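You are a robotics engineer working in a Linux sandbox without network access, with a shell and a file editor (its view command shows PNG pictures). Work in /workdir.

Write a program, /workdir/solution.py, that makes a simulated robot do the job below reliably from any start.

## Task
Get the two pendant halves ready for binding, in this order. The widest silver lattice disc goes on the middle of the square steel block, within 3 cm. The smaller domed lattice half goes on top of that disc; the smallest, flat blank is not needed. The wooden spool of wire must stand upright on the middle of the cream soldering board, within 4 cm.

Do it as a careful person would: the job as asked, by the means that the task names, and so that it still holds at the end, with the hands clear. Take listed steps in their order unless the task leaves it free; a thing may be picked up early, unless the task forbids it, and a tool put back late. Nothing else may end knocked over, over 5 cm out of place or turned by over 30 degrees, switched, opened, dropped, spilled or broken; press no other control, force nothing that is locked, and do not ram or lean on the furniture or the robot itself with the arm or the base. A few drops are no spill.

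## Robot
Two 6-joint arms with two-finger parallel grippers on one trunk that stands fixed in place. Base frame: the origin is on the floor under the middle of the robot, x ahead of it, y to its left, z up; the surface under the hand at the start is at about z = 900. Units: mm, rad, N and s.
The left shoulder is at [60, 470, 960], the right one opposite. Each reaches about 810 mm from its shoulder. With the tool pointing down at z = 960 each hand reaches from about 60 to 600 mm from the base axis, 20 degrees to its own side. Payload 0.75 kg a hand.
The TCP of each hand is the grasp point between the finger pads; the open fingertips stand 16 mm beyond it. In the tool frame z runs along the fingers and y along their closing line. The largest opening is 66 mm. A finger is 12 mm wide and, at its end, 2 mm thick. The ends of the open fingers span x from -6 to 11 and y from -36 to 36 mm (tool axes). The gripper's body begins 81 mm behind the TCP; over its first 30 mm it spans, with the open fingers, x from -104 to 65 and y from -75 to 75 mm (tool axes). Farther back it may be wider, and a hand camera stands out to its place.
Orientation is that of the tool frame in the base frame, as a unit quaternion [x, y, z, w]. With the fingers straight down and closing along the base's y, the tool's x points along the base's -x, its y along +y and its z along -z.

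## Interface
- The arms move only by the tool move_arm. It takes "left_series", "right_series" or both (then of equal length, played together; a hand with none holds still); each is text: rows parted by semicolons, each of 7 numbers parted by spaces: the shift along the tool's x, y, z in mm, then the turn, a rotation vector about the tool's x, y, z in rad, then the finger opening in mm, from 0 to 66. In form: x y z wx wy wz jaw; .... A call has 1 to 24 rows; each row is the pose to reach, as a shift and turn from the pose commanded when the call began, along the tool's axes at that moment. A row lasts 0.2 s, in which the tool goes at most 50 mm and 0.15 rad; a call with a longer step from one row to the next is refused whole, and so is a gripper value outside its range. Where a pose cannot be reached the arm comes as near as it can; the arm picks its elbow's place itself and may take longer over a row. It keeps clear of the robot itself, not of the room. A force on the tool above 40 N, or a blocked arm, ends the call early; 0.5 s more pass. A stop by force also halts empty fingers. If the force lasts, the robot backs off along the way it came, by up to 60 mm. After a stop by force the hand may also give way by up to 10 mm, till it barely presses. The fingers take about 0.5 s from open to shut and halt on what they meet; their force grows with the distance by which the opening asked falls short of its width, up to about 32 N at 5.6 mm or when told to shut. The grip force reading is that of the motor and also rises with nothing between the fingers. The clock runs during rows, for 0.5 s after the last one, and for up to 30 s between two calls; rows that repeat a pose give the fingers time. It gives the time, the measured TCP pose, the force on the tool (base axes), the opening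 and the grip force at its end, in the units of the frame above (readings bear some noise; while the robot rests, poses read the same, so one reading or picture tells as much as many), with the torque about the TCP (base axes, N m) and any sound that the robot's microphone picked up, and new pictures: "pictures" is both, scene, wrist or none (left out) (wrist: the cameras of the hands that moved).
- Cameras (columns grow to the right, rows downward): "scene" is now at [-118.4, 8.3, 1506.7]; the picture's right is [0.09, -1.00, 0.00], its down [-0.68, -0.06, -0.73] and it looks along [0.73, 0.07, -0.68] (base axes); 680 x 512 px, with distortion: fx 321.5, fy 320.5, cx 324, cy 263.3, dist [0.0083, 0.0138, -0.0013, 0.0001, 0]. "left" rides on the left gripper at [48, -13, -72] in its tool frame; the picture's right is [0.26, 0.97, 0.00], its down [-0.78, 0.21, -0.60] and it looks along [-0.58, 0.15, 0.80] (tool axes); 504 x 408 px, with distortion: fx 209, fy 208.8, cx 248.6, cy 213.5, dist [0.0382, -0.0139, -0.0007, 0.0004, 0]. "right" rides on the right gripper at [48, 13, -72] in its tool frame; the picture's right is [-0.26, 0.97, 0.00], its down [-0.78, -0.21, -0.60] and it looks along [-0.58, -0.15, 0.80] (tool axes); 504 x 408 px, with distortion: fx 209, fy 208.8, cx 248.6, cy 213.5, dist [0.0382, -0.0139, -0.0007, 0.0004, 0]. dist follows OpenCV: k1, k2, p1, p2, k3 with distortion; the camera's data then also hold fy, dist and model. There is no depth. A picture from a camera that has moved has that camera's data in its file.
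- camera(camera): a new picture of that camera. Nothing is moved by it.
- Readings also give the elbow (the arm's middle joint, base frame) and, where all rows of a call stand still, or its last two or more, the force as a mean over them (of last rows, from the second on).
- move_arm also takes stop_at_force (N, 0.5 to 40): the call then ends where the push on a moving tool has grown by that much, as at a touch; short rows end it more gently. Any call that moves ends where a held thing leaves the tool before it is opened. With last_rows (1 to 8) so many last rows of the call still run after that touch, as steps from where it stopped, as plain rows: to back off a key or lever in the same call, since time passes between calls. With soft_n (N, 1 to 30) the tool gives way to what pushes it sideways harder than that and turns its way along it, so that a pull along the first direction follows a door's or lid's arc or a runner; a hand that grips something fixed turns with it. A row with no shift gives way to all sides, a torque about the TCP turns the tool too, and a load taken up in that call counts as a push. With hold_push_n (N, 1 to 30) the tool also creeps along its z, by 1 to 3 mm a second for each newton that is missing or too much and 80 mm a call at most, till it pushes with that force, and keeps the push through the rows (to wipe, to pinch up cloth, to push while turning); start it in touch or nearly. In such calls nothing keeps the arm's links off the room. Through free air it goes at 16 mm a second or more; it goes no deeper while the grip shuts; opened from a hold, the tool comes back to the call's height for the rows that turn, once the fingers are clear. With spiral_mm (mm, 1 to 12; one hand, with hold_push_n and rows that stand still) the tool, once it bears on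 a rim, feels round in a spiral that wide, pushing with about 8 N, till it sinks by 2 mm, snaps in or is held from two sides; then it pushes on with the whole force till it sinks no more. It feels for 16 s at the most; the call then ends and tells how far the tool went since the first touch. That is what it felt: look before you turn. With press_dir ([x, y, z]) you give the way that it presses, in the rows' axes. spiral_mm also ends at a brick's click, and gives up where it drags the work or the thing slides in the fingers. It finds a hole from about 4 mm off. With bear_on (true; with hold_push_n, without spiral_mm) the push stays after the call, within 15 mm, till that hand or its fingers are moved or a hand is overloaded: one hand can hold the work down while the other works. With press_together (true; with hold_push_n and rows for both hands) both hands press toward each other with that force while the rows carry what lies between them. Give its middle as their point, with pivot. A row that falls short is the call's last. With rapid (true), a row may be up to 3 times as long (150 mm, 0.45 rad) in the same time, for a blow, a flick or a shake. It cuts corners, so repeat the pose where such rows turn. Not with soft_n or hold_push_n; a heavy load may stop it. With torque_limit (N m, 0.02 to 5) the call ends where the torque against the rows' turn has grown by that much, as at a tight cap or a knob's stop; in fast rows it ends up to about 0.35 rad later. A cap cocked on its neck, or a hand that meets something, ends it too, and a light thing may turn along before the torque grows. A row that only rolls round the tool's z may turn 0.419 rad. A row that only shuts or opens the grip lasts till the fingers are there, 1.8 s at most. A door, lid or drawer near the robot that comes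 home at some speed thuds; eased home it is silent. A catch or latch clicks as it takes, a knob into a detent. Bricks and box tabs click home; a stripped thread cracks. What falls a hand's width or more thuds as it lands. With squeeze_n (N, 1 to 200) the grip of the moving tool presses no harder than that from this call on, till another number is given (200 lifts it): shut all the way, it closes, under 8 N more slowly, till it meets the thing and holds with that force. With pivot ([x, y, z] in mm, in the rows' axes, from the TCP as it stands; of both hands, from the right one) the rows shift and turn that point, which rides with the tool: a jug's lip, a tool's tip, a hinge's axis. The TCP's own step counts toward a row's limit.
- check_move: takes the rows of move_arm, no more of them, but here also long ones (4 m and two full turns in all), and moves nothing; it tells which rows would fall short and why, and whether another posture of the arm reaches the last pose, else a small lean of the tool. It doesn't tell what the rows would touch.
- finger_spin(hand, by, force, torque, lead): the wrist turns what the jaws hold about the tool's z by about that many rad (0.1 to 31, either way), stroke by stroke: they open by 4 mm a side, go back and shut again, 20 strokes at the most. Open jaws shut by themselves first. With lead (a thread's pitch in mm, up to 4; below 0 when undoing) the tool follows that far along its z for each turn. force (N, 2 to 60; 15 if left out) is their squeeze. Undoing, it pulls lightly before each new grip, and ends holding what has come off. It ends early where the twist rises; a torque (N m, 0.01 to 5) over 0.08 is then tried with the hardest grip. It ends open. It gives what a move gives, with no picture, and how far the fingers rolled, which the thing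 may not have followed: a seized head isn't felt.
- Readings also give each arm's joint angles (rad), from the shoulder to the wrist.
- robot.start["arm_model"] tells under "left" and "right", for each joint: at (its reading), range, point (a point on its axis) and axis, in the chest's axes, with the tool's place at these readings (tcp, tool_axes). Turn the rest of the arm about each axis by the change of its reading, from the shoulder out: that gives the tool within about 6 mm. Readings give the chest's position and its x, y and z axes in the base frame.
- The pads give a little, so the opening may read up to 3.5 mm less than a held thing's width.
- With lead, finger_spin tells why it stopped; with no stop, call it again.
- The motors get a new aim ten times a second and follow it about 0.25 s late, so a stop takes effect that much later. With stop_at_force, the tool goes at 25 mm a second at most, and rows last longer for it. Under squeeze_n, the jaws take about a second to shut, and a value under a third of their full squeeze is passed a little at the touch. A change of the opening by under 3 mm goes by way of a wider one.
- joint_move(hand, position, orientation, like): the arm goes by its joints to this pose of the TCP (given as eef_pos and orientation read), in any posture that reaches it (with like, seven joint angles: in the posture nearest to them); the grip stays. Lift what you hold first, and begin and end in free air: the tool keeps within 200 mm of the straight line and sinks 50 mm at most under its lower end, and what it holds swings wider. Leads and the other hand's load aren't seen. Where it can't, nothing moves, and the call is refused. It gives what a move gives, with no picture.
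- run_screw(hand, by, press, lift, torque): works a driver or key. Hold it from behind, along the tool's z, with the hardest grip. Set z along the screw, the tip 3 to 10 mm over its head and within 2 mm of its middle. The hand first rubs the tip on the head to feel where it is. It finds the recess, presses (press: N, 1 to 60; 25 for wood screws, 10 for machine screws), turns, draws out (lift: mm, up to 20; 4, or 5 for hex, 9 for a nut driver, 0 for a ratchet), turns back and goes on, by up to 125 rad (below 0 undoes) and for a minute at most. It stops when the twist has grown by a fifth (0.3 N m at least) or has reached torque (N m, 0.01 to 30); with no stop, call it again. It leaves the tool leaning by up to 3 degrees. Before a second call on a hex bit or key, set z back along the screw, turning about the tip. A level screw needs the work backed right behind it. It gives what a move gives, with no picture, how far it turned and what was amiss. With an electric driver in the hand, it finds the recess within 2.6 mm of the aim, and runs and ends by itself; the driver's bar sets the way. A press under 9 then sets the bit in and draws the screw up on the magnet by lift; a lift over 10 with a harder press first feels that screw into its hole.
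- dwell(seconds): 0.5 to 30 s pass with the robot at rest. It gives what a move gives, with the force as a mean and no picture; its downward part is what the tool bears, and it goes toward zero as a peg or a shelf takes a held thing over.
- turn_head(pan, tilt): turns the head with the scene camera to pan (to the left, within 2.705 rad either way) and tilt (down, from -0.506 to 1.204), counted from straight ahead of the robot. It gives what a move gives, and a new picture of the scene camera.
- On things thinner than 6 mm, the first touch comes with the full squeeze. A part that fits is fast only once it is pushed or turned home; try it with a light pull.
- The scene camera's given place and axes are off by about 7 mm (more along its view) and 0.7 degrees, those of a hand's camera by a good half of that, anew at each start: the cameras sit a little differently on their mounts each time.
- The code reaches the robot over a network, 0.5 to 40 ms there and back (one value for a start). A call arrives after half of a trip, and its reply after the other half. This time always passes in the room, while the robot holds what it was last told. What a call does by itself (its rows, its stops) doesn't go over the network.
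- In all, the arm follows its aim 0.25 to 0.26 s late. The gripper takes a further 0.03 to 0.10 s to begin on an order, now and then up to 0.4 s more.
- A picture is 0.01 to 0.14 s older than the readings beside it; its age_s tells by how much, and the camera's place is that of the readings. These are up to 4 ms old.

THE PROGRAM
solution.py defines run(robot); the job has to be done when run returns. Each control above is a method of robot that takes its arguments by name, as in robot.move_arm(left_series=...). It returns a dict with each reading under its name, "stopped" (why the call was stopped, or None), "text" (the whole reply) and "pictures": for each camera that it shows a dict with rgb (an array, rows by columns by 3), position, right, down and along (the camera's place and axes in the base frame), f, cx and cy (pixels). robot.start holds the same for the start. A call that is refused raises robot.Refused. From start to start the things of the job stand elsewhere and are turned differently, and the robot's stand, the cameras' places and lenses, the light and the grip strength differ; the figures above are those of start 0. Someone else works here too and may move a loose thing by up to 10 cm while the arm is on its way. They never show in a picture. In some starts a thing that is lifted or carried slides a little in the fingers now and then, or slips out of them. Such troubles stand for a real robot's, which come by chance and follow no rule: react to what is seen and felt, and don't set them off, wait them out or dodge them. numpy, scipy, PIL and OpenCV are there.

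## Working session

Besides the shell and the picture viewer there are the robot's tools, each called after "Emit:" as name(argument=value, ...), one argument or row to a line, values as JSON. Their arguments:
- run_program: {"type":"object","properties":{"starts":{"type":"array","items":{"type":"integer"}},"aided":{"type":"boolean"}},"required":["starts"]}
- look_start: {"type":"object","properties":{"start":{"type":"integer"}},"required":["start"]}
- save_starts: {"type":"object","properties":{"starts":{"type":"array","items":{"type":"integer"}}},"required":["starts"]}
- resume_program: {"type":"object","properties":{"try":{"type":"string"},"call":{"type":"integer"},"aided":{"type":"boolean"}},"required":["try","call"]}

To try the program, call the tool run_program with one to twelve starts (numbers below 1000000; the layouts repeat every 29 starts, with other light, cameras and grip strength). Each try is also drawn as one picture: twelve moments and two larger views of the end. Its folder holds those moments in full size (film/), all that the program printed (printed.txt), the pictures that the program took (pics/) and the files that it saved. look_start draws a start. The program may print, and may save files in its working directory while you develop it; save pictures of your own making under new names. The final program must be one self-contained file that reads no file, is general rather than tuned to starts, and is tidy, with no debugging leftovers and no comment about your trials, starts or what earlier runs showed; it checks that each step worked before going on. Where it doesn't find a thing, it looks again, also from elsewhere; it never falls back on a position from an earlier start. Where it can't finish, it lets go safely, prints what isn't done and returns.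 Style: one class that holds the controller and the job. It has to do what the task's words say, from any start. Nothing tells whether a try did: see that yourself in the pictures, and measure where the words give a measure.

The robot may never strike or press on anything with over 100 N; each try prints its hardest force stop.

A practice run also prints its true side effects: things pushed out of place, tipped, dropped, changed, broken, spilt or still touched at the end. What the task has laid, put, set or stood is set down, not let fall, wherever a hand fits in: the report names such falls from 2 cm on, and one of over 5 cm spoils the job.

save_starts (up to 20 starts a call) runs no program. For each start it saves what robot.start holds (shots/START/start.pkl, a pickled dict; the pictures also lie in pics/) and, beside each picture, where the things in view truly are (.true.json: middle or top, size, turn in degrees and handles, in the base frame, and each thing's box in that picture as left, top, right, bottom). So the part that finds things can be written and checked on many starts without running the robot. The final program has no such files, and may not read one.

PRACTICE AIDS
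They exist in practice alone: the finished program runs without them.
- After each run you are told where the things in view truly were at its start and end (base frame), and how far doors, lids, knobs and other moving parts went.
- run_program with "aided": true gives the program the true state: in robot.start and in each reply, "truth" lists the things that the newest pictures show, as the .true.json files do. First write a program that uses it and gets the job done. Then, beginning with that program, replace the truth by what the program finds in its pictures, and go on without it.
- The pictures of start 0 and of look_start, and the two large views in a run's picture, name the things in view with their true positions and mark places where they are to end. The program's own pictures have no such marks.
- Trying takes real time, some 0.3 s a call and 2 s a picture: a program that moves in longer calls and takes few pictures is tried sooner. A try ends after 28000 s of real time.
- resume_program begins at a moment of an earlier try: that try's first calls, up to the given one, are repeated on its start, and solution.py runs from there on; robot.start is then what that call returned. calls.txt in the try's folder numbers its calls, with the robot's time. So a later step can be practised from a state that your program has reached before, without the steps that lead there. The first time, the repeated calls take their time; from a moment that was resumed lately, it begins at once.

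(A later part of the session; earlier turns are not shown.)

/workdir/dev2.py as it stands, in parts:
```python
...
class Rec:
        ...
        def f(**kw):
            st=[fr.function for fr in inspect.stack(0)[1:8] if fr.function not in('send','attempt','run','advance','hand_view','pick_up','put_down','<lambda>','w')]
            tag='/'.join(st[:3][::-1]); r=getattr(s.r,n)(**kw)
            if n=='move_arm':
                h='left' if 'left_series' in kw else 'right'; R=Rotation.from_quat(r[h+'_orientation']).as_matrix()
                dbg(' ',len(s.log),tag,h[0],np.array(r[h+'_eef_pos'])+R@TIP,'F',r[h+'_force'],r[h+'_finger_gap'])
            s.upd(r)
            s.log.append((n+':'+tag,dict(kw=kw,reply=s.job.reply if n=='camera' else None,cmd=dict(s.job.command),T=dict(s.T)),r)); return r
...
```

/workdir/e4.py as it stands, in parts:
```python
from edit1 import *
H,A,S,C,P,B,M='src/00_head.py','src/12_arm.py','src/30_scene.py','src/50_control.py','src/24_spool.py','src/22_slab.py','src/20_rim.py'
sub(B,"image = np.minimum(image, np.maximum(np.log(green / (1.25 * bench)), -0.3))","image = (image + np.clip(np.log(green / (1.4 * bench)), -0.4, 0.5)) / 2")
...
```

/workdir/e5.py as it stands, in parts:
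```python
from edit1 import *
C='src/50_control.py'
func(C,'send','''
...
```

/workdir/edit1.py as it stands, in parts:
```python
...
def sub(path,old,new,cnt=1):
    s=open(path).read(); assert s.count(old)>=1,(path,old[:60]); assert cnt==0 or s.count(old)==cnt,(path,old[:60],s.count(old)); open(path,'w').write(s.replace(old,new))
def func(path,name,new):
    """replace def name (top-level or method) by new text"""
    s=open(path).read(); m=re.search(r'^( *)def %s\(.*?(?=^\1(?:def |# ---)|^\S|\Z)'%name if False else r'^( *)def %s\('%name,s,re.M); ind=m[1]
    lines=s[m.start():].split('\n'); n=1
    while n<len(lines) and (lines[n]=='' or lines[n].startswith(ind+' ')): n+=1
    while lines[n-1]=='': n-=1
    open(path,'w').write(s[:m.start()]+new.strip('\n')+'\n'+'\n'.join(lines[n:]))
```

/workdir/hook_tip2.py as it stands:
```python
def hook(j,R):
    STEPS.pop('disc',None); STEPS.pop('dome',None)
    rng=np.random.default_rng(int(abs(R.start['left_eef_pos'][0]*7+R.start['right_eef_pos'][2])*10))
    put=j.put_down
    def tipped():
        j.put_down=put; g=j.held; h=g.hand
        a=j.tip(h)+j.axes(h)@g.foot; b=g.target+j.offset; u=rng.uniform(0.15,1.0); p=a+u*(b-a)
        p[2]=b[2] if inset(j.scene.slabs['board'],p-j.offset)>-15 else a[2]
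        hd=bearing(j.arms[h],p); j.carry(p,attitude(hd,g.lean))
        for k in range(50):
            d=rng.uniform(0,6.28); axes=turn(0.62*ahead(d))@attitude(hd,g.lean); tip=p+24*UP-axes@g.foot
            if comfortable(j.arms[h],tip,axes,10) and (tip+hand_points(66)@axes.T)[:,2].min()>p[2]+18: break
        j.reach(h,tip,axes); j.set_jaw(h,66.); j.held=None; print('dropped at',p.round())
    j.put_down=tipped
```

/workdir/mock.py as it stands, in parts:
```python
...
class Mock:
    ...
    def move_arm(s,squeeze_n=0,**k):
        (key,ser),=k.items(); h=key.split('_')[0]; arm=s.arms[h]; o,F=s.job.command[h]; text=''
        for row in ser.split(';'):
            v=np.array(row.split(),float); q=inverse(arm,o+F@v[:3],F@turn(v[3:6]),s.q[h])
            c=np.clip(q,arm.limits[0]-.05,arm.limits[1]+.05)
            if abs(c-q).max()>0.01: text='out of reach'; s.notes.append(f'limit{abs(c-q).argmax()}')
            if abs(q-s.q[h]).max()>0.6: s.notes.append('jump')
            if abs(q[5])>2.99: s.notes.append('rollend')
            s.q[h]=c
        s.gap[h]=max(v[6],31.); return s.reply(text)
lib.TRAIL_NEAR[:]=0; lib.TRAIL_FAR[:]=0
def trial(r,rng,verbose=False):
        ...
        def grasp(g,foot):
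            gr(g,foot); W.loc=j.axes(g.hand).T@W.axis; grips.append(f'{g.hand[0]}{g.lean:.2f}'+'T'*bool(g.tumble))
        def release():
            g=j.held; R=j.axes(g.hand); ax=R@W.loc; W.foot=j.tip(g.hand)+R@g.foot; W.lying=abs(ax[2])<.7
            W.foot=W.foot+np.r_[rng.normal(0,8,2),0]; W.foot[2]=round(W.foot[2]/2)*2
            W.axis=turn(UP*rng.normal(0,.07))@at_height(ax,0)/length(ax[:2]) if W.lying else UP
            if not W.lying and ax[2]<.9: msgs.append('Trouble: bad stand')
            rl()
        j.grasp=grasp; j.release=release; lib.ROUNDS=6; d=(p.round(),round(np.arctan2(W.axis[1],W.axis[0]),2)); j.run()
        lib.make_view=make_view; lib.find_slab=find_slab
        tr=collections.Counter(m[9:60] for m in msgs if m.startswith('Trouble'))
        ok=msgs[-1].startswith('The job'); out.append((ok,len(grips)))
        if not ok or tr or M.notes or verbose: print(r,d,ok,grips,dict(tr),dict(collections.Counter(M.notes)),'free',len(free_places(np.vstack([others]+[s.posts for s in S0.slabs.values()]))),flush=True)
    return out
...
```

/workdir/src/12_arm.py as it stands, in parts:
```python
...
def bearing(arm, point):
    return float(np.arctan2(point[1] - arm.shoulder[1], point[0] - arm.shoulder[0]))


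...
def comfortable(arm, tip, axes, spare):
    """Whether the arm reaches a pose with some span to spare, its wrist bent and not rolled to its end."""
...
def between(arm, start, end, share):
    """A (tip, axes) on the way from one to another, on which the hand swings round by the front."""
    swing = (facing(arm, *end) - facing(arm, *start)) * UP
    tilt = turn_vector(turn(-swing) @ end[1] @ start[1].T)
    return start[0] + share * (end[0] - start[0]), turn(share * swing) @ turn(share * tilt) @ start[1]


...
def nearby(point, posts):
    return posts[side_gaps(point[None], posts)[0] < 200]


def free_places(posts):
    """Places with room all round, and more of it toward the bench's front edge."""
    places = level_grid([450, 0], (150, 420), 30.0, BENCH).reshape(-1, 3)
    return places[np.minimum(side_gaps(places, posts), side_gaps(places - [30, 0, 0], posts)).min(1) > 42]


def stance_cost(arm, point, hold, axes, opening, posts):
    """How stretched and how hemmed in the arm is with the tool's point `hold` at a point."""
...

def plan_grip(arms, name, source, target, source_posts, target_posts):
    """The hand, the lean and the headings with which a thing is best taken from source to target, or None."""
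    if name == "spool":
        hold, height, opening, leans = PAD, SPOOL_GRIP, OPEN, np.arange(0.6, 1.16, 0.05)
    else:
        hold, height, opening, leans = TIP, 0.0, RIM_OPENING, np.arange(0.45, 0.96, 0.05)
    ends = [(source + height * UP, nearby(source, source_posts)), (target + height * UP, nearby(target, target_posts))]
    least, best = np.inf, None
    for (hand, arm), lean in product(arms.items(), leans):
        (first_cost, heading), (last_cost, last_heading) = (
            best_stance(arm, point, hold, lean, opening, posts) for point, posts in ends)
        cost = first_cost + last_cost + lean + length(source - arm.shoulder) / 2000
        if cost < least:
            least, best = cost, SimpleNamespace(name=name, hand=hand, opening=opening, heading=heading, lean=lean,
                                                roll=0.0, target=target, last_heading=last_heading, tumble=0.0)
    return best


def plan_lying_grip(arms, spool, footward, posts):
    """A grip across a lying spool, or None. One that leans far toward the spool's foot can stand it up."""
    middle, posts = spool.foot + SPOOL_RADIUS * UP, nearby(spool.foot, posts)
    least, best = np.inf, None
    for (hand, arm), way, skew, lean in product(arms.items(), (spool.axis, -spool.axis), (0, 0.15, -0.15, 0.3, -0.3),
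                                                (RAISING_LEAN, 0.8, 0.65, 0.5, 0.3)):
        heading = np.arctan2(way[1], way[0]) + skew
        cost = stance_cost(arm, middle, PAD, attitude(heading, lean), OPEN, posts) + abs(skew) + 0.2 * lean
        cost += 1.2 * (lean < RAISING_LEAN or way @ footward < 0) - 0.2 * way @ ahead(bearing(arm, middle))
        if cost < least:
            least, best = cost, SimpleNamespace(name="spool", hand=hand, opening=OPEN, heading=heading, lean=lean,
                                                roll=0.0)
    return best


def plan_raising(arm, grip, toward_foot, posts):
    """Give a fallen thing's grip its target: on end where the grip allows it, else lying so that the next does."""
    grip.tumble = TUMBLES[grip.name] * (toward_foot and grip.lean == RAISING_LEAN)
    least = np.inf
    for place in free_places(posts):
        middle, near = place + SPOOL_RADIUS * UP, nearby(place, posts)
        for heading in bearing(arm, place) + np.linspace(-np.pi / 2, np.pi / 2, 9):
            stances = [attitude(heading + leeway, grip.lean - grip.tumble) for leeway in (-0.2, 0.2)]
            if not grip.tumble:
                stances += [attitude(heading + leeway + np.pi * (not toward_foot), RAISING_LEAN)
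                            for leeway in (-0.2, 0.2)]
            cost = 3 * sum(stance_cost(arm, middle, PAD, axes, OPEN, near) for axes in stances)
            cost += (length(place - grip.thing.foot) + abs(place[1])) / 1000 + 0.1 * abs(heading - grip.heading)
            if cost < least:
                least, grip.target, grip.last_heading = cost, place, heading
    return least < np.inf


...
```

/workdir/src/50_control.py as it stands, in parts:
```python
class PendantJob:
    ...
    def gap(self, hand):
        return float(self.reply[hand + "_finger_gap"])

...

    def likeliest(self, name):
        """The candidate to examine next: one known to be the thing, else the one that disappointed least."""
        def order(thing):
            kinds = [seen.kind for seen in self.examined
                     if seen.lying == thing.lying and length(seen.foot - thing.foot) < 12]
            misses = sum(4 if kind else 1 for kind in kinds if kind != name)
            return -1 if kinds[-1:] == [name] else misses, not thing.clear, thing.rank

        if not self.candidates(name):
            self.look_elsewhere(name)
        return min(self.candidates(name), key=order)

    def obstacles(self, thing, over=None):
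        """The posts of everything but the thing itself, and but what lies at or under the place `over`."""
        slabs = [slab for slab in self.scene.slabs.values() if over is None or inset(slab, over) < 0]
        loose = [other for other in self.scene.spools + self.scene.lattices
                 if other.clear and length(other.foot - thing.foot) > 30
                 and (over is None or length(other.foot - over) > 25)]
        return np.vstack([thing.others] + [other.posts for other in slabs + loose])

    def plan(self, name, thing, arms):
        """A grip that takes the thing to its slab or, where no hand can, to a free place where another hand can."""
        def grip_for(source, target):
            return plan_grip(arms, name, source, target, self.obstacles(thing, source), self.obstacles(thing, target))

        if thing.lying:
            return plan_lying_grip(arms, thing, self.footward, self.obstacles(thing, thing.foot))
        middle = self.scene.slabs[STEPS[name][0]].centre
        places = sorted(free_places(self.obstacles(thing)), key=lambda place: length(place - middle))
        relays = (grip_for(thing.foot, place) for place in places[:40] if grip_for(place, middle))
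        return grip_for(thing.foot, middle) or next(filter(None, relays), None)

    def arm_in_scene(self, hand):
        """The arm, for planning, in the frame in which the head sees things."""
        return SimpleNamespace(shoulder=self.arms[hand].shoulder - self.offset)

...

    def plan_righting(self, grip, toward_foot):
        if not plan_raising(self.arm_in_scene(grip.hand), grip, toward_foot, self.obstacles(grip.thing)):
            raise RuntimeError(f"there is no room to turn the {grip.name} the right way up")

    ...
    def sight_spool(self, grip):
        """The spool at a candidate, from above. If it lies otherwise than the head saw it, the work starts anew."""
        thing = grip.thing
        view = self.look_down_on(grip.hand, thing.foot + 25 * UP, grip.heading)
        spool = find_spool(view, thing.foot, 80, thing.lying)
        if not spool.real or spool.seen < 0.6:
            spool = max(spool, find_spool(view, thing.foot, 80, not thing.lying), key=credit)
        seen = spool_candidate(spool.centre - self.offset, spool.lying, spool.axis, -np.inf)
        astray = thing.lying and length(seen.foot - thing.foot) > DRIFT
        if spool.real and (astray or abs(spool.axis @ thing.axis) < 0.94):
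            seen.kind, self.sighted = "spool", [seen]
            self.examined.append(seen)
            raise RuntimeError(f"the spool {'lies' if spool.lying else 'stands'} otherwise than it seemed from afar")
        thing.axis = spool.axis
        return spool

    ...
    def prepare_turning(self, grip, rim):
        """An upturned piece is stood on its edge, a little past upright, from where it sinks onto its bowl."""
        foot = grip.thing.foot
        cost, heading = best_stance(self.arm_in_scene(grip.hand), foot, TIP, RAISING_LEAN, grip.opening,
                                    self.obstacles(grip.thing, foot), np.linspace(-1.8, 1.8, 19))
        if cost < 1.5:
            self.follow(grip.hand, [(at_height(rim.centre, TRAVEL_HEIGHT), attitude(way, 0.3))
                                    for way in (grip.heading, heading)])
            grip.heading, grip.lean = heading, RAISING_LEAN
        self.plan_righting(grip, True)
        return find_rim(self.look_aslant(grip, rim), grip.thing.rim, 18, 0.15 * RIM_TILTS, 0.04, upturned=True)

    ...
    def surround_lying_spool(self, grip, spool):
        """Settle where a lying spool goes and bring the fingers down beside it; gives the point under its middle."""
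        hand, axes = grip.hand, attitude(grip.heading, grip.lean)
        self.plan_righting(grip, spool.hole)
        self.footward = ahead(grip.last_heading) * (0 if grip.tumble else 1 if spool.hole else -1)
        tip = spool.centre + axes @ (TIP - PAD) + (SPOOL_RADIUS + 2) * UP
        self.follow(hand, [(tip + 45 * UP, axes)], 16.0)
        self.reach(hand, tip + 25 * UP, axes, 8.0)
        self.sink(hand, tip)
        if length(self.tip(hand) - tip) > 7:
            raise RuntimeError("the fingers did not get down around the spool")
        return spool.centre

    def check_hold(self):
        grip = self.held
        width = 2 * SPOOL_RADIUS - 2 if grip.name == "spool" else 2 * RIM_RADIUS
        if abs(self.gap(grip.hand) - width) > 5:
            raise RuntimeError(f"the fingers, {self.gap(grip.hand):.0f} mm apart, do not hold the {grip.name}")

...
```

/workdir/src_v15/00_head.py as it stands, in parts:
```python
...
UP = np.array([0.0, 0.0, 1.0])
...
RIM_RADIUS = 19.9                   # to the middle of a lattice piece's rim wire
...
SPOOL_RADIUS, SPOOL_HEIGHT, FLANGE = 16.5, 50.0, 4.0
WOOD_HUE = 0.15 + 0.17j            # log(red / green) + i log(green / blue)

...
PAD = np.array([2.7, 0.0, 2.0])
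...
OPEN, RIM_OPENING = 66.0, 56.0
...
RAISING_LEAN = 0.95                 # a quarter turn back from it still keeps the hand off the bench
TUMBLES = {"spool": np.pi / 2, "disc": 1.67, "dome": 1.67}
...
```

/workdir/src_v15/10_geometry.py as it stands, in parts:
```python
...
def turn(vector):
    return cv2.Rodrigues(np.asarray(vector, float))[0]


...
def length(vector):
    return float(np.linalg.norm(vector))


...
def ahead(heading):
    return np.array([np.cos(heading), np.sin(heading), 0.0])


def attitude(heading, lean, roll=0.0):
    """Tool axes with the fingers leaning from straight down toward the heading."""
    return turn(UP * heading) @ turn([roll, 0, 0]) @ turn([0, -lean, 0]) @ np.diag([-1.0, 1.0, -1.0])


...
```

View /workdir/v/a.png

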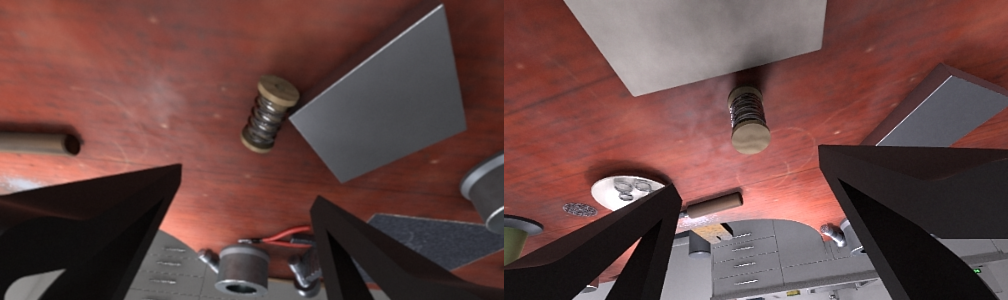

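```bash
cd /workdir && cat > e.py <<'E'
from edit1 import *
A='src/12_arm.py'; C='src/50_control.py'
sub('src/00_head.py','''WOOD_HUE =''','''WIDTHS = {"disc": 2 * RIM_RADIUS, "dome": 2 * RIM_RADIUS, "spool": 31.0}
WOOD_HUE =''')
sub(A,'''def plan_grip(arms''','''def make_grip(name, hand, opening, heading, lean, **more):
    return SimpleNamespace(name=name, hand=hand, opening=opening, heading=heading, lean=lean, roll=0.0, **more)


def plan_grip(arms''')
sub(A,'''            least, best = cost, SimpleNamespace(name=name, hand=hand, opening=opening, heading=heading, lean=lean,
                                                roll=0.0, target=target, last_heading=last_heading, tumble=0.0)
''','''            least, best = cost, make_grip(name, hand, opening, heading, lean, width=WIDTHS[name], target=target,
                                          last_heading=last_heading, tumble=0.0)
''')
func(A,'plan_lying_grip','''
def plan_lying_grip(arms, spool, footward, posts, tried):
    """A grip on a lying spool, unlike those tried in vain, or None.

    One that leans far toward the spool's foot can stand it up. One by its ends draws it out of a tight place.
    """
    middle, posts = spool.foot + SPOOL_RADIUS * UP, nearby(spool.foot, posts)
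    least, best = np.inf, None
    for (hand, arm), quarter, skew, lean in product(arms.items(), range(4), (0, 0.15, -0.15, 0.3, -0.3),
                                                    (RAISING_LEAN, 0.8, 0.65, 0.5, 0.3)):
        heading, by_ends = np.arctan2(spool.axis[1], spool.axis[0]) + quarter * np.pi / 2 + skew, quarter % 2
        way = ahead(heading)
        cost = stance_cost(arm, middle, PAD, attitude(heading, lean), OPEN, posts) + abs(skew) + 0.2 * lean
        cost += 1.6 + 4 * abs(skew) if by_ends else 1.2 * (lean < RAISING_LEAN or way @ footward < 0)
        cost += sum(abs(way @ ahead(other.heading)) > 0.9 for other in tried) - 0.2 * way @ ahead(bearing(arm, middle))
        if cost < least:
            width = SPOOL_HEIGHT if by_ends else WIDTHS["spool"]
            least, best = cost, make_grip("spool", hand, OPEN, heading, lean, width=width)
    return best
''')
sub(A,'''def plan_raising(arm, grip, toward_foot, posts):
    """Give a fallen thing's grip its target: on end where the grip allows it, else lying so that the next does."""
    grip.tumble = TUMBLES[grip.name] * (toward_foot and grip.lean == RAISING_LEAN)
''','''def plan_raising(arm, grip, to_foot, posts):
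    """Give a fallen thing's grip its target: on end where the grip allows it, else lying so that the next does.

    to_foot is the angle from the grip's heading to the way in which the thing's foot points.
    """
    grip.tumble = TUMBLES[grip.name] * (np.cos(to_foot) > 0.7 and grip.lean == RAISING_LEAN)
''')
sub(A,'''                stances += [attitude(heading + leeway + np.pi * (not toward_foot), RAISING_LEAN)
                            for leeway in (-0.2, 0.2)]
''','''                stances += [attitude(heading + leeway + to_foot, RAISING_LEAN) for leeway in (-0.2, 0.2)]
''')
sub(C,'''    def likeliest(self, name):''','''    def history(self, thing):
        """The candidates examined before at the same place."""
        return [seen for seen in self.examined
                if seen is not thing and seen.lying == thing.lying and length(seen.foot - thing.foot) < 12]

    def likeliest(self, name):''')
sub(C,'''            kinds = [seen.kind for seen in self.examined
                     if seen.lying == thing.lying and length(seen.foot - thing.foot) < 12]
''','''            kinds = [seen.kind for seen in self.history(thing)]
''')
sub(C,'''return -1 if kinds[-1:] == [name] else misses''','''return -1 if name in [thing.kind] + kinds[-1:] else misses''')
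sub(C,'''            self.examined.append(seen)
''','')
sub(C,'''            return plan_lying_grip(arms, thing, self.footward, self.obstacles(thing, thing.foot))
''','''            tried = [seen.grip for seen in self.history(thing) if hasattr(seen, "grip")]
            return plan_lying_grip(arms, thing, self.footward, self.obstacles(thing, thing.foot), tried)
''')
sub(C,'''        if name == "spool":
            foot = (self''','''        thing.grip = grip
        if name == "spool":
            foot = (self''')
sub(C,'''    def plan_righting(self, grip, toward_foot):
        if not plan_raising(self.arm_in_scene(grip.hand), grip, toward_foot,''','''    def plan_righting(self, grip, to_foot):
        if not plan_raising(self.arm_in_scene(grip.hand), grip, to_foot,''')
sub(C,'self.plan_righting(grip, True)','self.plan_righting(grip, 0.0)')
sub(C,'''        self.plan_righting(grip, spool.hole)
        self.footward = ahead(grip.last_heading) * (0 if grip.tumble else 1 if spool.hole else -1)
''','''        x, y, _ = turn(-grip.heading * UP) @ spool.axis * (-1 if spool.hole else 1)
        to_foot = np.arctan2(round(x), round(y))
        self.plan_righting(grip, to_foot)
        self.footward = ahead(grip.last_heading + to_foot) * (not grip.tumble)
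''')
sub(C,'''        width = 2 * SPOOL_RADIUS - 2 if grip.name == "spool" else 2 * RIM_RADIUS
        if abs(self.gap(grip.hand) - width) > 5:''','''        if abs(self.gap(grip.hand) - grip.width) > 5:''')
E
python3 e.py && bash build.sh && sed -i "s/+'T'\*bool(g.tumble))/+'T'*bool(g.tumble)+'E'*(g.width>45))/; s/            gr(g,foot); W.loc/            M.w=g.width; gr(g,foot); W.loc/; s/max(v\[6\],31.)/max(v[6],getattr(s,'w',31.))/; s/out.append((ok,len(grips)))/out.append((ok,len(grips),'E' in ''.join(grips)))/" mock.py && export OMP_NUM_THREADS=1; time (python3 mock.py 19 5 > m1.txt 2>&1 & python3 mock.py 20 5 > m2.txt 2>&1; wait); cat m1.txt m2.txt | cut -c1-220
```

```text
unused [] long []
missing attrs [] unused methods []
19:124 (array([428.,  -5., 900.]), np.float64(1.12)) False ['l0.95', 'l0.95', 'l0.95', 'r0.65', 'r0.30', 'r0.30E'] {} {} free 180
19:124 (array([523., -16., 900.]), np.float64(-2.53)) False ['r0.95', 'r0.65', 'r0.30', 'r0.30', 'r0.30', 'r0.30E'] {} {} free 180
19:124 (array([590.,  11., 900.]), np.float64(1.25)) False ['r0.95', 'r0.95', 'l0.65', 'l0.30', 'l0.30', 'r0.80E'] {} {} free 180
19:124 (array([506.,  12., 900.]), np.float64(-0.49)) False ['l0.95', 'l0.95', 'l0.95', 'l0.30E', 'r0.95', 'r0.95'] {} {} free 180
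19:124 (array([485.,   4., 900.]), np.float64(1.45)) False ['r0.95', 'r0.95', 'r0.95', 'r0.95', 'r0.80E', 'r0.30'] {} {} free 180
19:125 (array([ 496., -106.,  900.]), np.float64(-1.34)) False ['l0.95', 'l0.95', 'l0.95', 'l0.95', 'l0.95', 'r0.50'] {} {} free 162
19:125 (array([ 433., -189.,  900.]), np.float64(1.65)) False ['r0.30E', 'l0.95', 'l0.95', 'l0.95', 'l0.95', 'r0.30'] {} {'rollend': 115} free 162
19:125 (array([595., -90., 900.]), np.float64(-1.69)) False ['r0.65', 'r0.30', 'l0.95', 'l0.95', 'l0.95', 'l0.95'] {} {'rollend': 115} free 162
19:125 (array([ 468., -119.,  900.]), np.float64(0.55)) False ['r0.30', 'l0.95', 'l0.95', 'r0.30', 'l0.30', 'r0.95'] {} {} free 162
19:125 (array([ 357., -144.,  914.]), np.float64(1.37)) False ['l0.95', 'l0.95', 'r0.95', 'r0.95', 'r0.65E', 'l0.95'] {} {'rollend': 16} free 162
19:126 (array([538., 120., 900.]), np.float64(0.77)) False ['l0.95', 'l0.95', 'r0.80', 'l0.30', 'r0.95', 'r0.95'] {} {} free 187
19:126 (array([ 415., -159.,  914.]), np.float64(2.77)) False ['r0.95', 'r0.95', 'l0.30', 'l0.30', 'r0.95', 'r0.95'] {} {} free 187
19:126 (array([320., -37., 900.]), np.float64(2.35)) False ['l0.30', 'l0.95', 'l0.95', 'l0.95', 'r0.30', 'l0.95'] {} {} free 187
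19:126 (array([549.,  50., 900.]), np.float64(-0.37)) False ['l0.95', 'l0.95', 'l0.95', 'l0.95', 'r0.95', 'r0.95'] {} {} free 187
19:126 (array([537., -46., 900.]), np.float64(2.66)) False ['l0.95', 'l0.95', 'l0.95', 'l0.95', 'l0.65E', 'r0.95'] {} {} free 187
19:127 (array([ 288., -110.,  914.]), np.float64(0.3)) False ['r0.95', 'r0.95', 'r0.95', 'r0.95', 'r0.95E', 'r0.30'] {} {'jump': 1} free 162
19:127 (array([455.,  -5., 900.]), np.float64(0.83)) False ['l0.95', 'r0.50', 'r0.30', 'r0.30', 'r0.30', 'r0.30E'] {} {} free 162
19:127 (array([390., -16., 900.]), np.float64(2.53)) False ['r0.30E', 'r0.30', 'r0.30', 'r0.30', 'r0.30E', 'r0.30'] {} {} free 162
19:127 (array([515.,  67., 900.]), np.float64(1.72)) False ['r0.95', 'l0.95', 'l0.95', 'l0.95', 'l0.95', 'r0.50'] {} {} free 162
19:127 (array([635., 192., 900.]), np.float64(-0.34)) False ['l0.50', 'l0.95', 'l0.95', 'l0.95', 'l0.95', 'r0.50'] {} {} free 162
19:128 (array([ 445., -152.,  914.]), np.float64(2.54)) False ['r0.95', 'r0.95', 'r0.95', 'r0.95', 'r0.95', 'r0.95'] {} {} free 197
19:128 (array([548., -78., 900.]), np.float64(0.37)) False ['r0.50', 'l0.95', 'l0.95', 'r0.95', 'l0.95', 'l0.95'] {} {} free 197
19:128 (array([ 504., -153.,  914.]), np.float64(-1.89)) False ['r0.95', 'r0.95', 'r0.95', 'l0.30E', 'l0.30', 'r0.95'] {} {} free 197
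19:128 (array([589., -17., 900.]), np.float64(-2.58)) False ['r0.95', 'r0.95', 'r0.95', 'r0.95', 'r0.95', 'l0.30E'] {} {} free 197
19:128 (array([623.,  26., 900.]), np.float64(1.57)) False ['l0.95E', 'l0.30', 'r0.80E', 'r0.30', 'l0.95', 'r0.95'] {} {} free 197
19:129 (array([391., -94., 914.]), np.float64(-0.57)) False ['l0.95', 'l0.95', 'l0.30', 'l0.30', 'l0.30', 'r0.50E'] {} {} free 144
19:129 (array([352., -35., 914.]), np.float64(-0.17)) False ['l0.95', 'l0.95', 'l0.30', 'l0.30', 'r0.30E', 'r0.30'] {} {} free 144
19:129 (array([495., -51., 900.]), np.float64(1.05)) False ['r0.95', 'r0.95', 'r0.95', 'l0.30', 'r0.95', 'r0.95'] {} {} free 144
19:129 (array([ 570., -120.,  900.]), np.float64(-0.09)) False ['r0.95', 'r0.95', 'r0.95', 'r0.95', 'l0.30E', 'r0.95'] {} {} free 144
19:129 (array([506., -86., 900.]), np.float64(-2.05)) False ['r0.95', 'r0.95', 'r0.95', 'r0.95', 'l0.30E', 'r0.95'] {} {} free 144
19:130 (array([557., -30., 900.]), np.float64(2.56)) False ['l0.95', 'l0.30', 'l0.30', 'l0.30E', 'l0.30', 'l0.30'] {} {} free 153
19:130 (array([584., -13., 900.]), np.float64(-2.56)) False ['r0.95', 'r0.95', 'r0.95', 'r0.95', 'r0.95', 'l0.95'] {} {} free 153
19:130 (array([547., -47., 900.]), np.float64(2.57)) False ['l0.95', 'l0.30E', 'l0.30', 'l0.30', 'r0.95E', 'r0.30'] {} {} free 153
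19:130 (array([486., -19., 900.]), np.float64(0.02)) False ['r0.65', 'r0.30', 'r0.30E', 'r0.30', 'r0.30', 'r0.30'] {} {} free 153
19:130 (array([540.,  25., 900.]), np.float64(0.0)) False ['l0.95', 'l0.30', 'l0.30', 'r0.50E', 'r0.30', 'r0.30'] {} {} free 153
19:131 (array([475., -53., 900.]), np.float64(0.94)) False ['r0.30', 'r0.30', 'r0.30', 'r0.30E', 'r0.30', 'r0.30'] {} {} free 162
19:131 (array([476.,  25., 900.]), np.float64(-1.27)) False ['l0.95', 'l0.95', 'l0.95', 'l0.95', 'l0.30E', 'l0.30'] {} {} free 162
19:131 (array([539.,  18., 900.]), np.float64(2.41)) False ['l0.95', 'r0.95', 'r0.95', 'r0.95', 'r0.95', 'r0.65E'] {} {} free 162
19:131 (array([435.,   3., 900.]), np.float64(2.12)) False ['r0.80E', 'r0.30', 'r0.30', 'r0.30', 'r0.30E', 'r0.30'] {} {} free 162
19:131 (array([451.,   5., 900.]), np.float64(1.51)) False ['l0.95', 'r0.95', 'r0.95', 'r0.65E', 'r0.30', 'r0.30'] {} {} free 162
19:132 (array([647.,  -8., 900.]), np.float64(-0.74)) False ['r0.95TE', 'r0.65', 'r0.65', 'r0.30', 'r0.30', 'r0.30'] {} {} free 159
19:132 (array([604.,  26., 900.]), np.float64(2.56)) False ['l0.95', 'l0.95', 'l0.95', 'r0.65', 'l0.30', 'r0.50E'] {} {} free 159
19:132 (array([604., 100., 900.]), np.float64(1.05)) False ['l0.50E', 'l0.30', 'l0.30', 'r0.50E', 'r0.30', 'r0.30'] {} {} free 159
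19:132 (array([495.,  62., 900.]), np.float64(-0.96)) False ['l0.95', 'l0.95', 'l0.95', 'l0.95', 'r0.65', 'l0.30'] {} {} free 159
19:132 (array([653.,  22., 900.]), np.float64(-2.1)) False ['l0.95TE', 'l0.30', 'r0.30E', 'l0.30', 'l0.30', 'r0.30E'] {} {} free 159
19:133 (array([ 310., -328.,  914.]), np.float64(-2.66)) False ['r0.30', 'r0.30', 'r0.30', 'r0.30', 'r0.30', 'r0.30'] {} {} free 178
19:133 (array([ 602., -167.,  900.]), np.float64(-1.63)) False ['r0.95', 'r0.95', 'r0.95', 'r0.30E', 'l0.95', 'l0.95'] {} {} free 178
19:133 (array([ 468., -221.,  900.]), np.float64(1.0)) False ['r0.30', 'r0.30', 'r0.30', 'r0.30', 'l0.95', 'r0.95'] {} {} free 178
19:133 (array([ 575., -240.,  900.]), np.float64(1.19)) False ['r0.95', 'r0.95', 'l0.95', 'r0.95', 'l0.95', 'l0.95'] {} {} free 178
19:133 (array([ 275., -322.,  914.]), np.float64(-2.34)) False ['r0.30', 'l0.95', 'l0.95', 'l0.95', 'l0.95', 'r0.30'] {} {'jump': 2} free 178
19:134 (array([ 375., -170.,  914.]), np.float64(-1.38)) False ['l0.95', 'l0.95', 'l0.95', 'r0.30', 'l0.95', 'l0.95'] {} {} free 177
19:134 (array([ 491., -134.,  900.]), np.float64(-2.64)) False ['r0.30', 'l0.95', 'l0.95', 'l0.95', 'l0.95', 'l0.95'] {} {'rollend': 148} free 177
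19:134 (array([390., -53., 900.]), np.float64(1.8)) False ['l0.95', 'l0.95', 'l0.95', 'l0.95', 'r0.95', 'l0.95'] {} {'jump': 1} free 177
19:134 (array([540., -13., 900.]), np.float64(-1.09)) False ['l0.95', 'l0.95', 'l0.95', 'r0.50', 'l0.95', 'l0.95'] {} {} free 177
19:134 (array([470., -32., 900.]), np.float64(1.39)) False ['l0.95', 'l0.95', 'l0.95', 'l0.95', 'r0.30', 'l0.95'] {} {} free 177
19:135 (array([440., -94., 900.]), np.float64(-0.08)) False ['r0.30', 'l0.95', 'l0.95', 'l0.95', 'l0.95', 'r0.30'] {} {} free 132
19:135 (array([561.,   4., 900.]), np.float64(-1.83)) False ['r0.95', 'r0.95', 'r0.95', 'r0.95', 'l0.30', 'r0.95'] {} {} free 132
19:135 (array([524., -41., 900.]), np.float64(0.05)) False ['r0.95', 'r0.95', 'r0.95', 'r0.95', 'r0.50E', 'l0.95'] {} {'rollend': 16} free 132
19:135 (array([536.,   2., 900.]), np.float64(-0.94)) False ['l0.65', 'r0.95', 'r0.95', 'r0.95', 'l0.30', 'r0.95'] {} {'jump': 2} free 132
19:135 (array([ 280., -159.,  914.]), np.float64(2.85)) False ['r0.95', 'r0.95', 'r0.95', 'r0.65E', 'l0.95', 'l0.95'] {} {'rollend': 49} free 132
Counter({(False, 6, True): 34, (False, 6, False): 26})
20:136 (array([624., 138., 900.]), np.float64(-0.34)) False ['l0.95', 'l0.95', 'l0.95', 'l0.95', 'r0.95', 'r0.95'] {} {'jump': 2} free 163
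20:136 (array([506., 152., 900.]), np.float64(2.58)) False ['l0.30E', 'l0.30', 'l0.30', 'l0.30', 'l0.30', 'l0.30E'] {} {} free 163
20:136 (array([472.,  33., 914.]), np.float64(0.96)) False ['r0.95', 'r0.95', 'r0.95', 'r0.95', 'r0.30E', 'l0.95'] {} {} free 163
20:136 (array([592., 159., 900.]), np.float64(1.45)) False ['l0.50', 'l0.30', 'l0.30', 'l0.30E', 'l0.30', 'l0.30'] {} {} free 163
20:136 (array([423., -15., 914.]), np.float64(1.83)) False ['l0.95', 'l0.95', 'r0.30', 'r0.30', 'r0.30', 'r0.30'] {} {} free 163
20:137 (array([314., -30., 914.]), np.float64(-2.36)) False ['l0.95', 'l0.30', 'l0.50', 'l0.50', 'l0.95', 'l0.30E'] {} {} free 178
20:137 (array([459., -21., 900.]), np.float64(-1.35)) False ['l0.95', 'l0.95', 'l0.95', 'l0.30', 'l0.30', 'l0.30E'] {} {} free 178
20:137 (array([494.,  61., 900.]), np.float64(-3.03)) False ['l0.95', 'l0.95', 'l0.95', 'l0.95', 'l0.30E', 'l0.30'] {} {'jump': 1} free 178
20:137 (array([346.,   6., 914.]), np.float64(0.45)) False ['r0.95', 'r0.95', 'r0.95', 'r0.95E', 'r0.30', 'r0.30E'] {} {} free 178
20:137 (array([441.,  28., 900.]), np.float64(-2.67)) False ['r0.50', 'r0.30', 'r0.30E', 'r0.30', 'r0.30', 'r0.30'] {} {} free 178
20:138 (array([ 498., -142.,  900.]), np.float64(1.25)) False ['r0.30', 'l0.95', 'l0.95', 'r0.95', 'l0.95', 'r0.95'] {} {} free 173
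20:138 (array([532.,   0., 900.]), np.float64(1.2)) False ['r0.95', 'l0.95', 'l0.95', 'r0.50', 'l0.95', 'l0.95'] {} {} free 173
20:138 (array([ 423., -227.,  914.]), np.float64(2.63)) False ['r0.95', 'r0.95', 'r0.95', 'r0.95', 'l0.30E', 'l0.95'] {} {'jump': 1, 'rollend': 18} free 173
20:138 (array([ 501., -174.,  900.]), np.float64(-0.21)) False ['r0.95', 'l0.95', 'r0.95', 'r0.95', 'r0.95', 'r0.95'] {} {} free 173
20:138 (array([580., -32., 900.]), np.float64(2.33)) False ['l0.95', 'r0.95', 'r0.95', 'r0.95', 'r0.95', 'r0.95'] {} {} free 173
20:139 (array([627.,   3., 900.]), np.float64(-1.45)) False ['r0.95TE', 'r0.30', 'r0.30', 'r0.30E', 'r0.30E', 'r0.65'] {} {} free 188
20:139 (array([375., -88., 914.]), np.float64(-0.3)) False ['l0.95', 'l0.95', 'l0.95', 'l0.95', 'l0.95', 'r0.65'] {} {} free 188
20:139 (array([ 499., -120.,  900.]), np.float64(-1.18)) False ['r0.95', 'r0.95', 'r0.95', 'r0.95', 'l0.30', 'r0.95'] {} {} free 188
20:139 (array([547., -40., 900.]), np.float64(-2.15)) False ['r0.95', 'r0.95', 'r0.95', 'r0.95', 'r0.95', 'l0.30'] {} {} free 188
20:139 (array([672.,  61., 900.]), np.float64(-1.06)) False ['l0.95', 'l0.95', 'l0.95', 'l0.95', 'l0.95', 'l0.95'] {} {} free 188
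20:140 (array([460., -14., 900.]), np.float64(1.4)) False ['r0.95', 'r0.95', 'l0.95', 'r0.95', 'l0.95', 'l0.95'] {} {} free 159
20:140 (array([316.,  66., 914.]), np.float64(-1.63)) False ['r0.95', 'r0.95', 'r0.95', 'l0.80', 'l0.30', 'l0.30'] {} {} free 159
20:140 (array([519., 102., 900.]), np.float64(2.16)) False ['l0.95', 'l0.95', 'r0.95', 'l0.95', 'l0.95', 'r0.95'] {} {} free 159
20:140 (array([447.,  29., 900.]), np.float64(-2.49)) False ['r0.65', 'r0.30', 'l0.65E', 'r0.95', 'r0.95', 'l0.65'] {} {} free 159
20:140 (array([277.,  63., 914.]), np.float64(-0.56)) False ['r0.95', 'r0.95', 'r0.95', 'r0.95', 'l0.65', 'l0.30'] {} {} free 159
20:141 (array([ 514., -113.,  900.]), np.float64(1.14)) False ['r0.95', 'r0.95', 'r0.95', 'l0.30E', 'l0.30', 'l0.30'] {} {} free 173
20:141 (array([ 653., -121.,  900.]), np.float64(0.85)) False ['r0.95', 'r0.95', 'r0.95', 'r0.95', 'l0.30E', 'l0.30'] {} {} free 173
20:141 (array([ 500., -138.,  900.]), np.float64(-2.25)) False ['r0.30', 'r0.30', 'r0.30', 'r0.30E', 'r0.30', 'r0.30E'] {} {} free 173
20:141 (array([ 381., -119.,  914.]), np.float64(2.13)) False ['l0.95', 'l0.95', 'l0.95', 'r0.50', 'l0.30', 'l0.95'] {} {} free 173
20:141 (array([537., -28., 900.]), np.float64(2.76)) False ['l0.95', 'l0.95', 'l0.95', 'r0.65', 'l0.30', 'l0.95'] {} {} free 173
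20:142 (array([535., -73., 900.]), np.float64(-0.25)) False ['r0.95', 'r0.95', 'r0.95', 'r0.95', 'l0.95', 'l0.95'] {} {} free 173
20:142 (array([324., -53., 900.]), np.float64(-3.0)) False ['r0.95', 'r0.95', 'r0.95', 'l0.30E', 'l0.95', 'l0.95'] {} {'jump': 1, 'rollend': 50} free 173
20:142 (array([427., -94., 900.]), np.float64(-0.48)) False ['r0.95', 'r0.95', 'r0.95', 'r0.95', 'r0.95', 'l0.50'] {} {'jump': 2} free 173
20:142 (array([ 435., -127.,  900.]), np.float64(-0.35)) False ['r0.30', 'r0.95', 'r0.95', 'r0.95', 'r0.95', 'r0.95'] {} {} free 173
20:142 (array([ 478., -137.,  900.]), np.float64(1.0)) False ['r0.30', 'l0.95', 'r0.95', 'r0.95', 'r0.95', 'l0.95'] {} {} free 173
20:143 (array([551.,   4., 900.]), np.float64(-2.17)) False ['r0.95', 'l0.95', 'r0.65', 'r0.30', 'r0.30', 'r0.30'] {} {'jump': 1} free 147
20:143 (array([506.,  14., 900.]), np.float64(-2.92)) False ['r0.65', 'r0.30', 'r0.30E', 'l0.30', 'l0.30', 'l0.30'] {} {} free 147
20:143 (array([505.,  -6., 900.]), np.float64(1.97)) False ['l0.95', 'l0.95', 'r0.95', 'l0.30', 'l0.30', 'l0.30'] {} {} free 147
20:143 (array([521.,  -8., 900.]), np.float64(3.07)) False ['r0.65', 'r0.30', 'r0.30', 'r0.30E', 'l0.30', 'l0.30'] {} {} free 147
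20:143 (array([424., -64., 914.]), np.float64(0.75)) False ['r0.95', 'l0.30', 'l0.30', 'r0.80E', 'r0.30', 'r0.30'] {} {} free 147
20:144 (array([ 362., -193.,  914.]), np.float64(0.58)) False ['r0.30', 'l0.95', 'l0.95', 'l0.95', 'l0.95', 'l0.95'] {} {} free 178
20:144 (array([ 486., -157.,  900.]), np.float64(-2.04)) False ['r0.95', 'r0.95', 'l0.30', 'r0.95', 'r0.95', 'r0.95'] {} {} free 178
20:144 (array([ 314., -150.,  914.]), np.float64(2.54)) False ['l0.95', 'l0.95', 'l0.95', 'l0.95', 'l0.95', 'r0.30'] {} {} free 178
20:144 (array([ 536., -166.,  900.]), np.float64(-1.27)) False ['r0.95', 'r0.95', 'r0.30E', 'l0.95', 'l0.95', 'l0.95'] {} {'jump': 3} free 178
20:144 (array([ 475., -201.,  900.]), np.float64(-1.63)) False ['r0.95', 'r0.95', 'r0.95', 'r0.30E', 'l0.95', 'l0.30'] {} {'jump': 3, 'rollend': 318} free 178
20:145 (array([522., -16., 900.]), np.float64(1.31)) False ['r0.95', 'r0.95', 'r0.30', 'r0.30', 'r0.30', 'r0.30'] {} {} free 163
20:145 (array([667., -12., 900.]), np.float64(-1.02)) False [] {'no hand can take the spool from [667. -12.] to its ': 6} {} free 163
20:145 (array([407.,  77., 914.]), np.float64(3.02)) False ['l0.95', 'r0.30', 'r0.30', 'l0.80E', 'l0.30', 'l0.30'] {} {} free 163
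20:145 (array([400.,  92., 914.]), np.float64(1.84)) False ['r0.95', 'r0.95', 'r0.95', 'r0.95', 'r0.95', 'r0.30E'] {} {} free 163
20:145 (array([720.,   5., 900.]), np.float64(1.18)) False [] {'no hand can take the spool from [720.   5.] to its ': 6} {} free 163
20:147 (array([ 402., -104.,  914.]), np.float64(-2.83)) False ['r0.95', 'r0.95', 'l0.95', 'l0.95', 'l0.95', 'l0.95'] {} {'rollend': 115} free 192
20:147 (array([ 375., -108.,  914.]), np.float64(2.64)) False ['l0.95', 'l0.95', 'l0.95', 'l0.95', 'l0.50E', 'l0.30'] {} {} free 192
20:147 (array([477.,   4., 900.]), np.float64(2.48)) False ['l0.95', 'r0.95', 'l0.30', 'l0.30', 'r0.50E', 'r0.30'] {} {} free 192
20:147 (array([507., -76., 900.]), np.float64(1.53)) False ['l0.95', 'r0.95', 'r0.95', 'r0.95', 'r0.95', 'r0.65E'] {} {} free 192
20:147 (array([496.,   4., 900.]), np.float64(-2.71)) False ['r0.65', 'r0.30', 'r0.30E', 'r0.30', 'r0.30', 'r0.30'] {} {} free 192
Counter({(False, 6, False): 27, (False, 6, True): 26, (False, 0, False): 2})
real	6m23.478s
user	11m53.558s
sys	0m13.950s
```

```bash
cd /workdir && sed -i 's/np.arctan2(round(x), round(y))/np.arctan2(round(y), round(x))/' src/50_control.py && export OMP_NUM_THREADS=1; time (python3 mock.py 19 5 > m1.txt 2>&1 & python3 mock.py 20 5 > m2.txt 2>&1; wait); tail -n 9 m1.txt m2.txt | cut -c1-200
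```

```text
==> m1.txt <==
19:124 (array([701.,  60., 900.]), np.float64(2.55)) False [] {'no hand can take the spool from [701.  60.] to its ': 6} {} free 180
19:126 (array([493., -42., 900.]), np.float64(-0.46)) True ['l0.95', 'l0.95T', 'l0.75', 'r0.60'] {'the spool does not show on the middle of the board.': 1} {} free 187
19:131 (array([358., -35., 914.]), np.float64(-2.46)) True ['l0.95', 'l0.95T', 'l0.60'] {} {'jump': 2} free 162
19:131 (array([476.,  25., 900.]), np.float64(-1.27)) True ['l0.95', 'l0.95T', 'l0.60'] {} {'jump': 2} free 162
19:132 (array([564.,  -5., 900.]), np.float64(1.34)) True ['l0.95E', 'l0.95T', 'r0.60'] {'there is no room to turn the spool the right way up': 2} {} free 159
19:133 (array([ 340., -254.,  914.]), np.float64(-1.55)) True ['r0.95', 'l0.95T', 'r0.60'] {} {'jump': 1, 'rollend': 154} free 178
Counter({(True, 3, False): 29, (True, 2, False): 22, (True, 3, True): 5, (True, 4, False): 3, (False, 0, False): 1})

==> m2.txt <==
20:136 (array([550.,  70., 900.]), np.float64(-1.5)) True ['l0.95', 'l0.95T', 'l0.60'] {} {'jump': 1} free 163
20:137 (array([314., -30., 914.]), np.float64(-2.36)) True ['l0.95', 'l0.95T', 'l0.60'] {} {'jump': 2} free 178
20:140 (array([492.,  -7., 900.]), np.float64(-1.48)) True ['l0.95', 'l0.95T', 'l0.60'] {} {'jump': 1} free 159
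20:142 (array([ 326., -160.,  914.]), np.float64(0.34)) True ['r0.30', 'l0.95T', 'r0.60', 'r0.60'] {'the spool does not show on the middle of the board.': 1} {} free 173
20:145 (array([667., -12., 900.]), np.float64(-1.02)) False [] {'no hand can take the spool from [667. -12.] to its ': 6} {} free 163
Counter({(True, 3, False): 33, (True, 2, False): 15, (True, 4, False): 4, (True, 3, True): 1, (True, 4, True): 1, (False, 0, False): 1})
real	2m57.426s
user	5m28.175s
sys	0m11.273s
```

```bash
cd /workdir && cat > e.py <<'E'
from edit1 import *
A='src/12_arm.py'
sub(A,'''    least = np.inf
    for place in free_places(posts):''','''    least, start = np.inf, (grip.thing.foot, attitude(grip.heading, grip.lean))
    for place in free_places(posts):''')
sub(A,'''            if cost < least:
                least, grip.target, grip.last_heading''','''            if cost < least:
                way = [between(arm, start, (place, stances[0]), share) for share in (0.2, 0.4, 0.6, 0.8)]
                cost += 2 * sum(not comfortable(arm, tip, axes, 0) for tip, axes in way)
            if cost < least:
                least, grip.target, grip.last_heading''')
sub('mock.py',"s.notes.append('jump')","s.notes.append('jump:'+'/'.join(f.function for f in __import__('inspect').stack(0)[3:5]))")
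E
python3 e.py; export OMP_NUM_THREADS=1; time (python3 mock.py 19 6 > m1.txt 2>&1 & python3 mock.py 20 6 > m2.txt 2>&1; wait); tail -n 9 m1.txt m2.txt | cut -c1-200
```

```text
==> m1.txt <==
19:124 (array([701.,  60., 900.]), np.float64(2.55)) False [] {'no hand can take the spool from [701.  60.] to its ': 6} {} free 180
19:126 (array([493., -42., 900.]), np.float64(-0.46)) True ['l0.95', 'l0.95T', 'l0.75', 'r0.60'] {'the spool does not show on the middle of the board.': 1} {} free 187
19:129 (array([329., -57., 914.]), np.float64(0.41)) True ['r0.95', 'r0.50', 'r0.95T', 'r0.60', 'r0.60'] {'the spool does not show on the middle of the board.': 1} {} free 144
19:132 (array([564.,  -5., 900.]), np.float64(1.34)) True ['l0.95E', 'l0.95T', 'r0.60'] {'there is no room to turn the spool the right way up': 2} {} free 159
19:132 (array([661., -14., 900.]), np.float64(2.31)) False [] {'no hand can take the spool from [661. -14.] to its ': 6} {} free 159
Counter({(True, 3, False): 32, (True, 2, False): 27, (True, 3, True): 7, (True, 4, False): 3, (False, 0, False): 2, (True, 5, False): 1})

==> m2.txt <==
20:142 (array([ 326., -160.,  914.]), np.float64(0.34)) True ['r0.30', 'l0.95T', 'r0.60', 'r0.60'] {'the spool does not show on the middle of the board.': 1} {} free 173
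20:145 (array([667., -12., 900.]), np.float64(-1.02)) False [] {'no hand can take the spool from [667. -12.] to its ': 6} {} free 163
Counter({(True, 3, False): 41, (True, 2, False): 17, (True, 4, False): 4, (True, 3, True): 2, (True, 4, True): 1, (False, 0, False): 1})
real	3m17.608s
user	6m13.688s
sys	0m11.082s
```

```bash
cd /workdir && ls runs | tail -3 && grep -c "by_ends" src/12_arm.py && cp -r src src_v16 && bash build.sh dev2.py hook_tip2.py
```

```text
022_start138
022_start142
022_start146
3
unused ['NAMES', 'hook'] long []
missing attrs [] unused methods []
```

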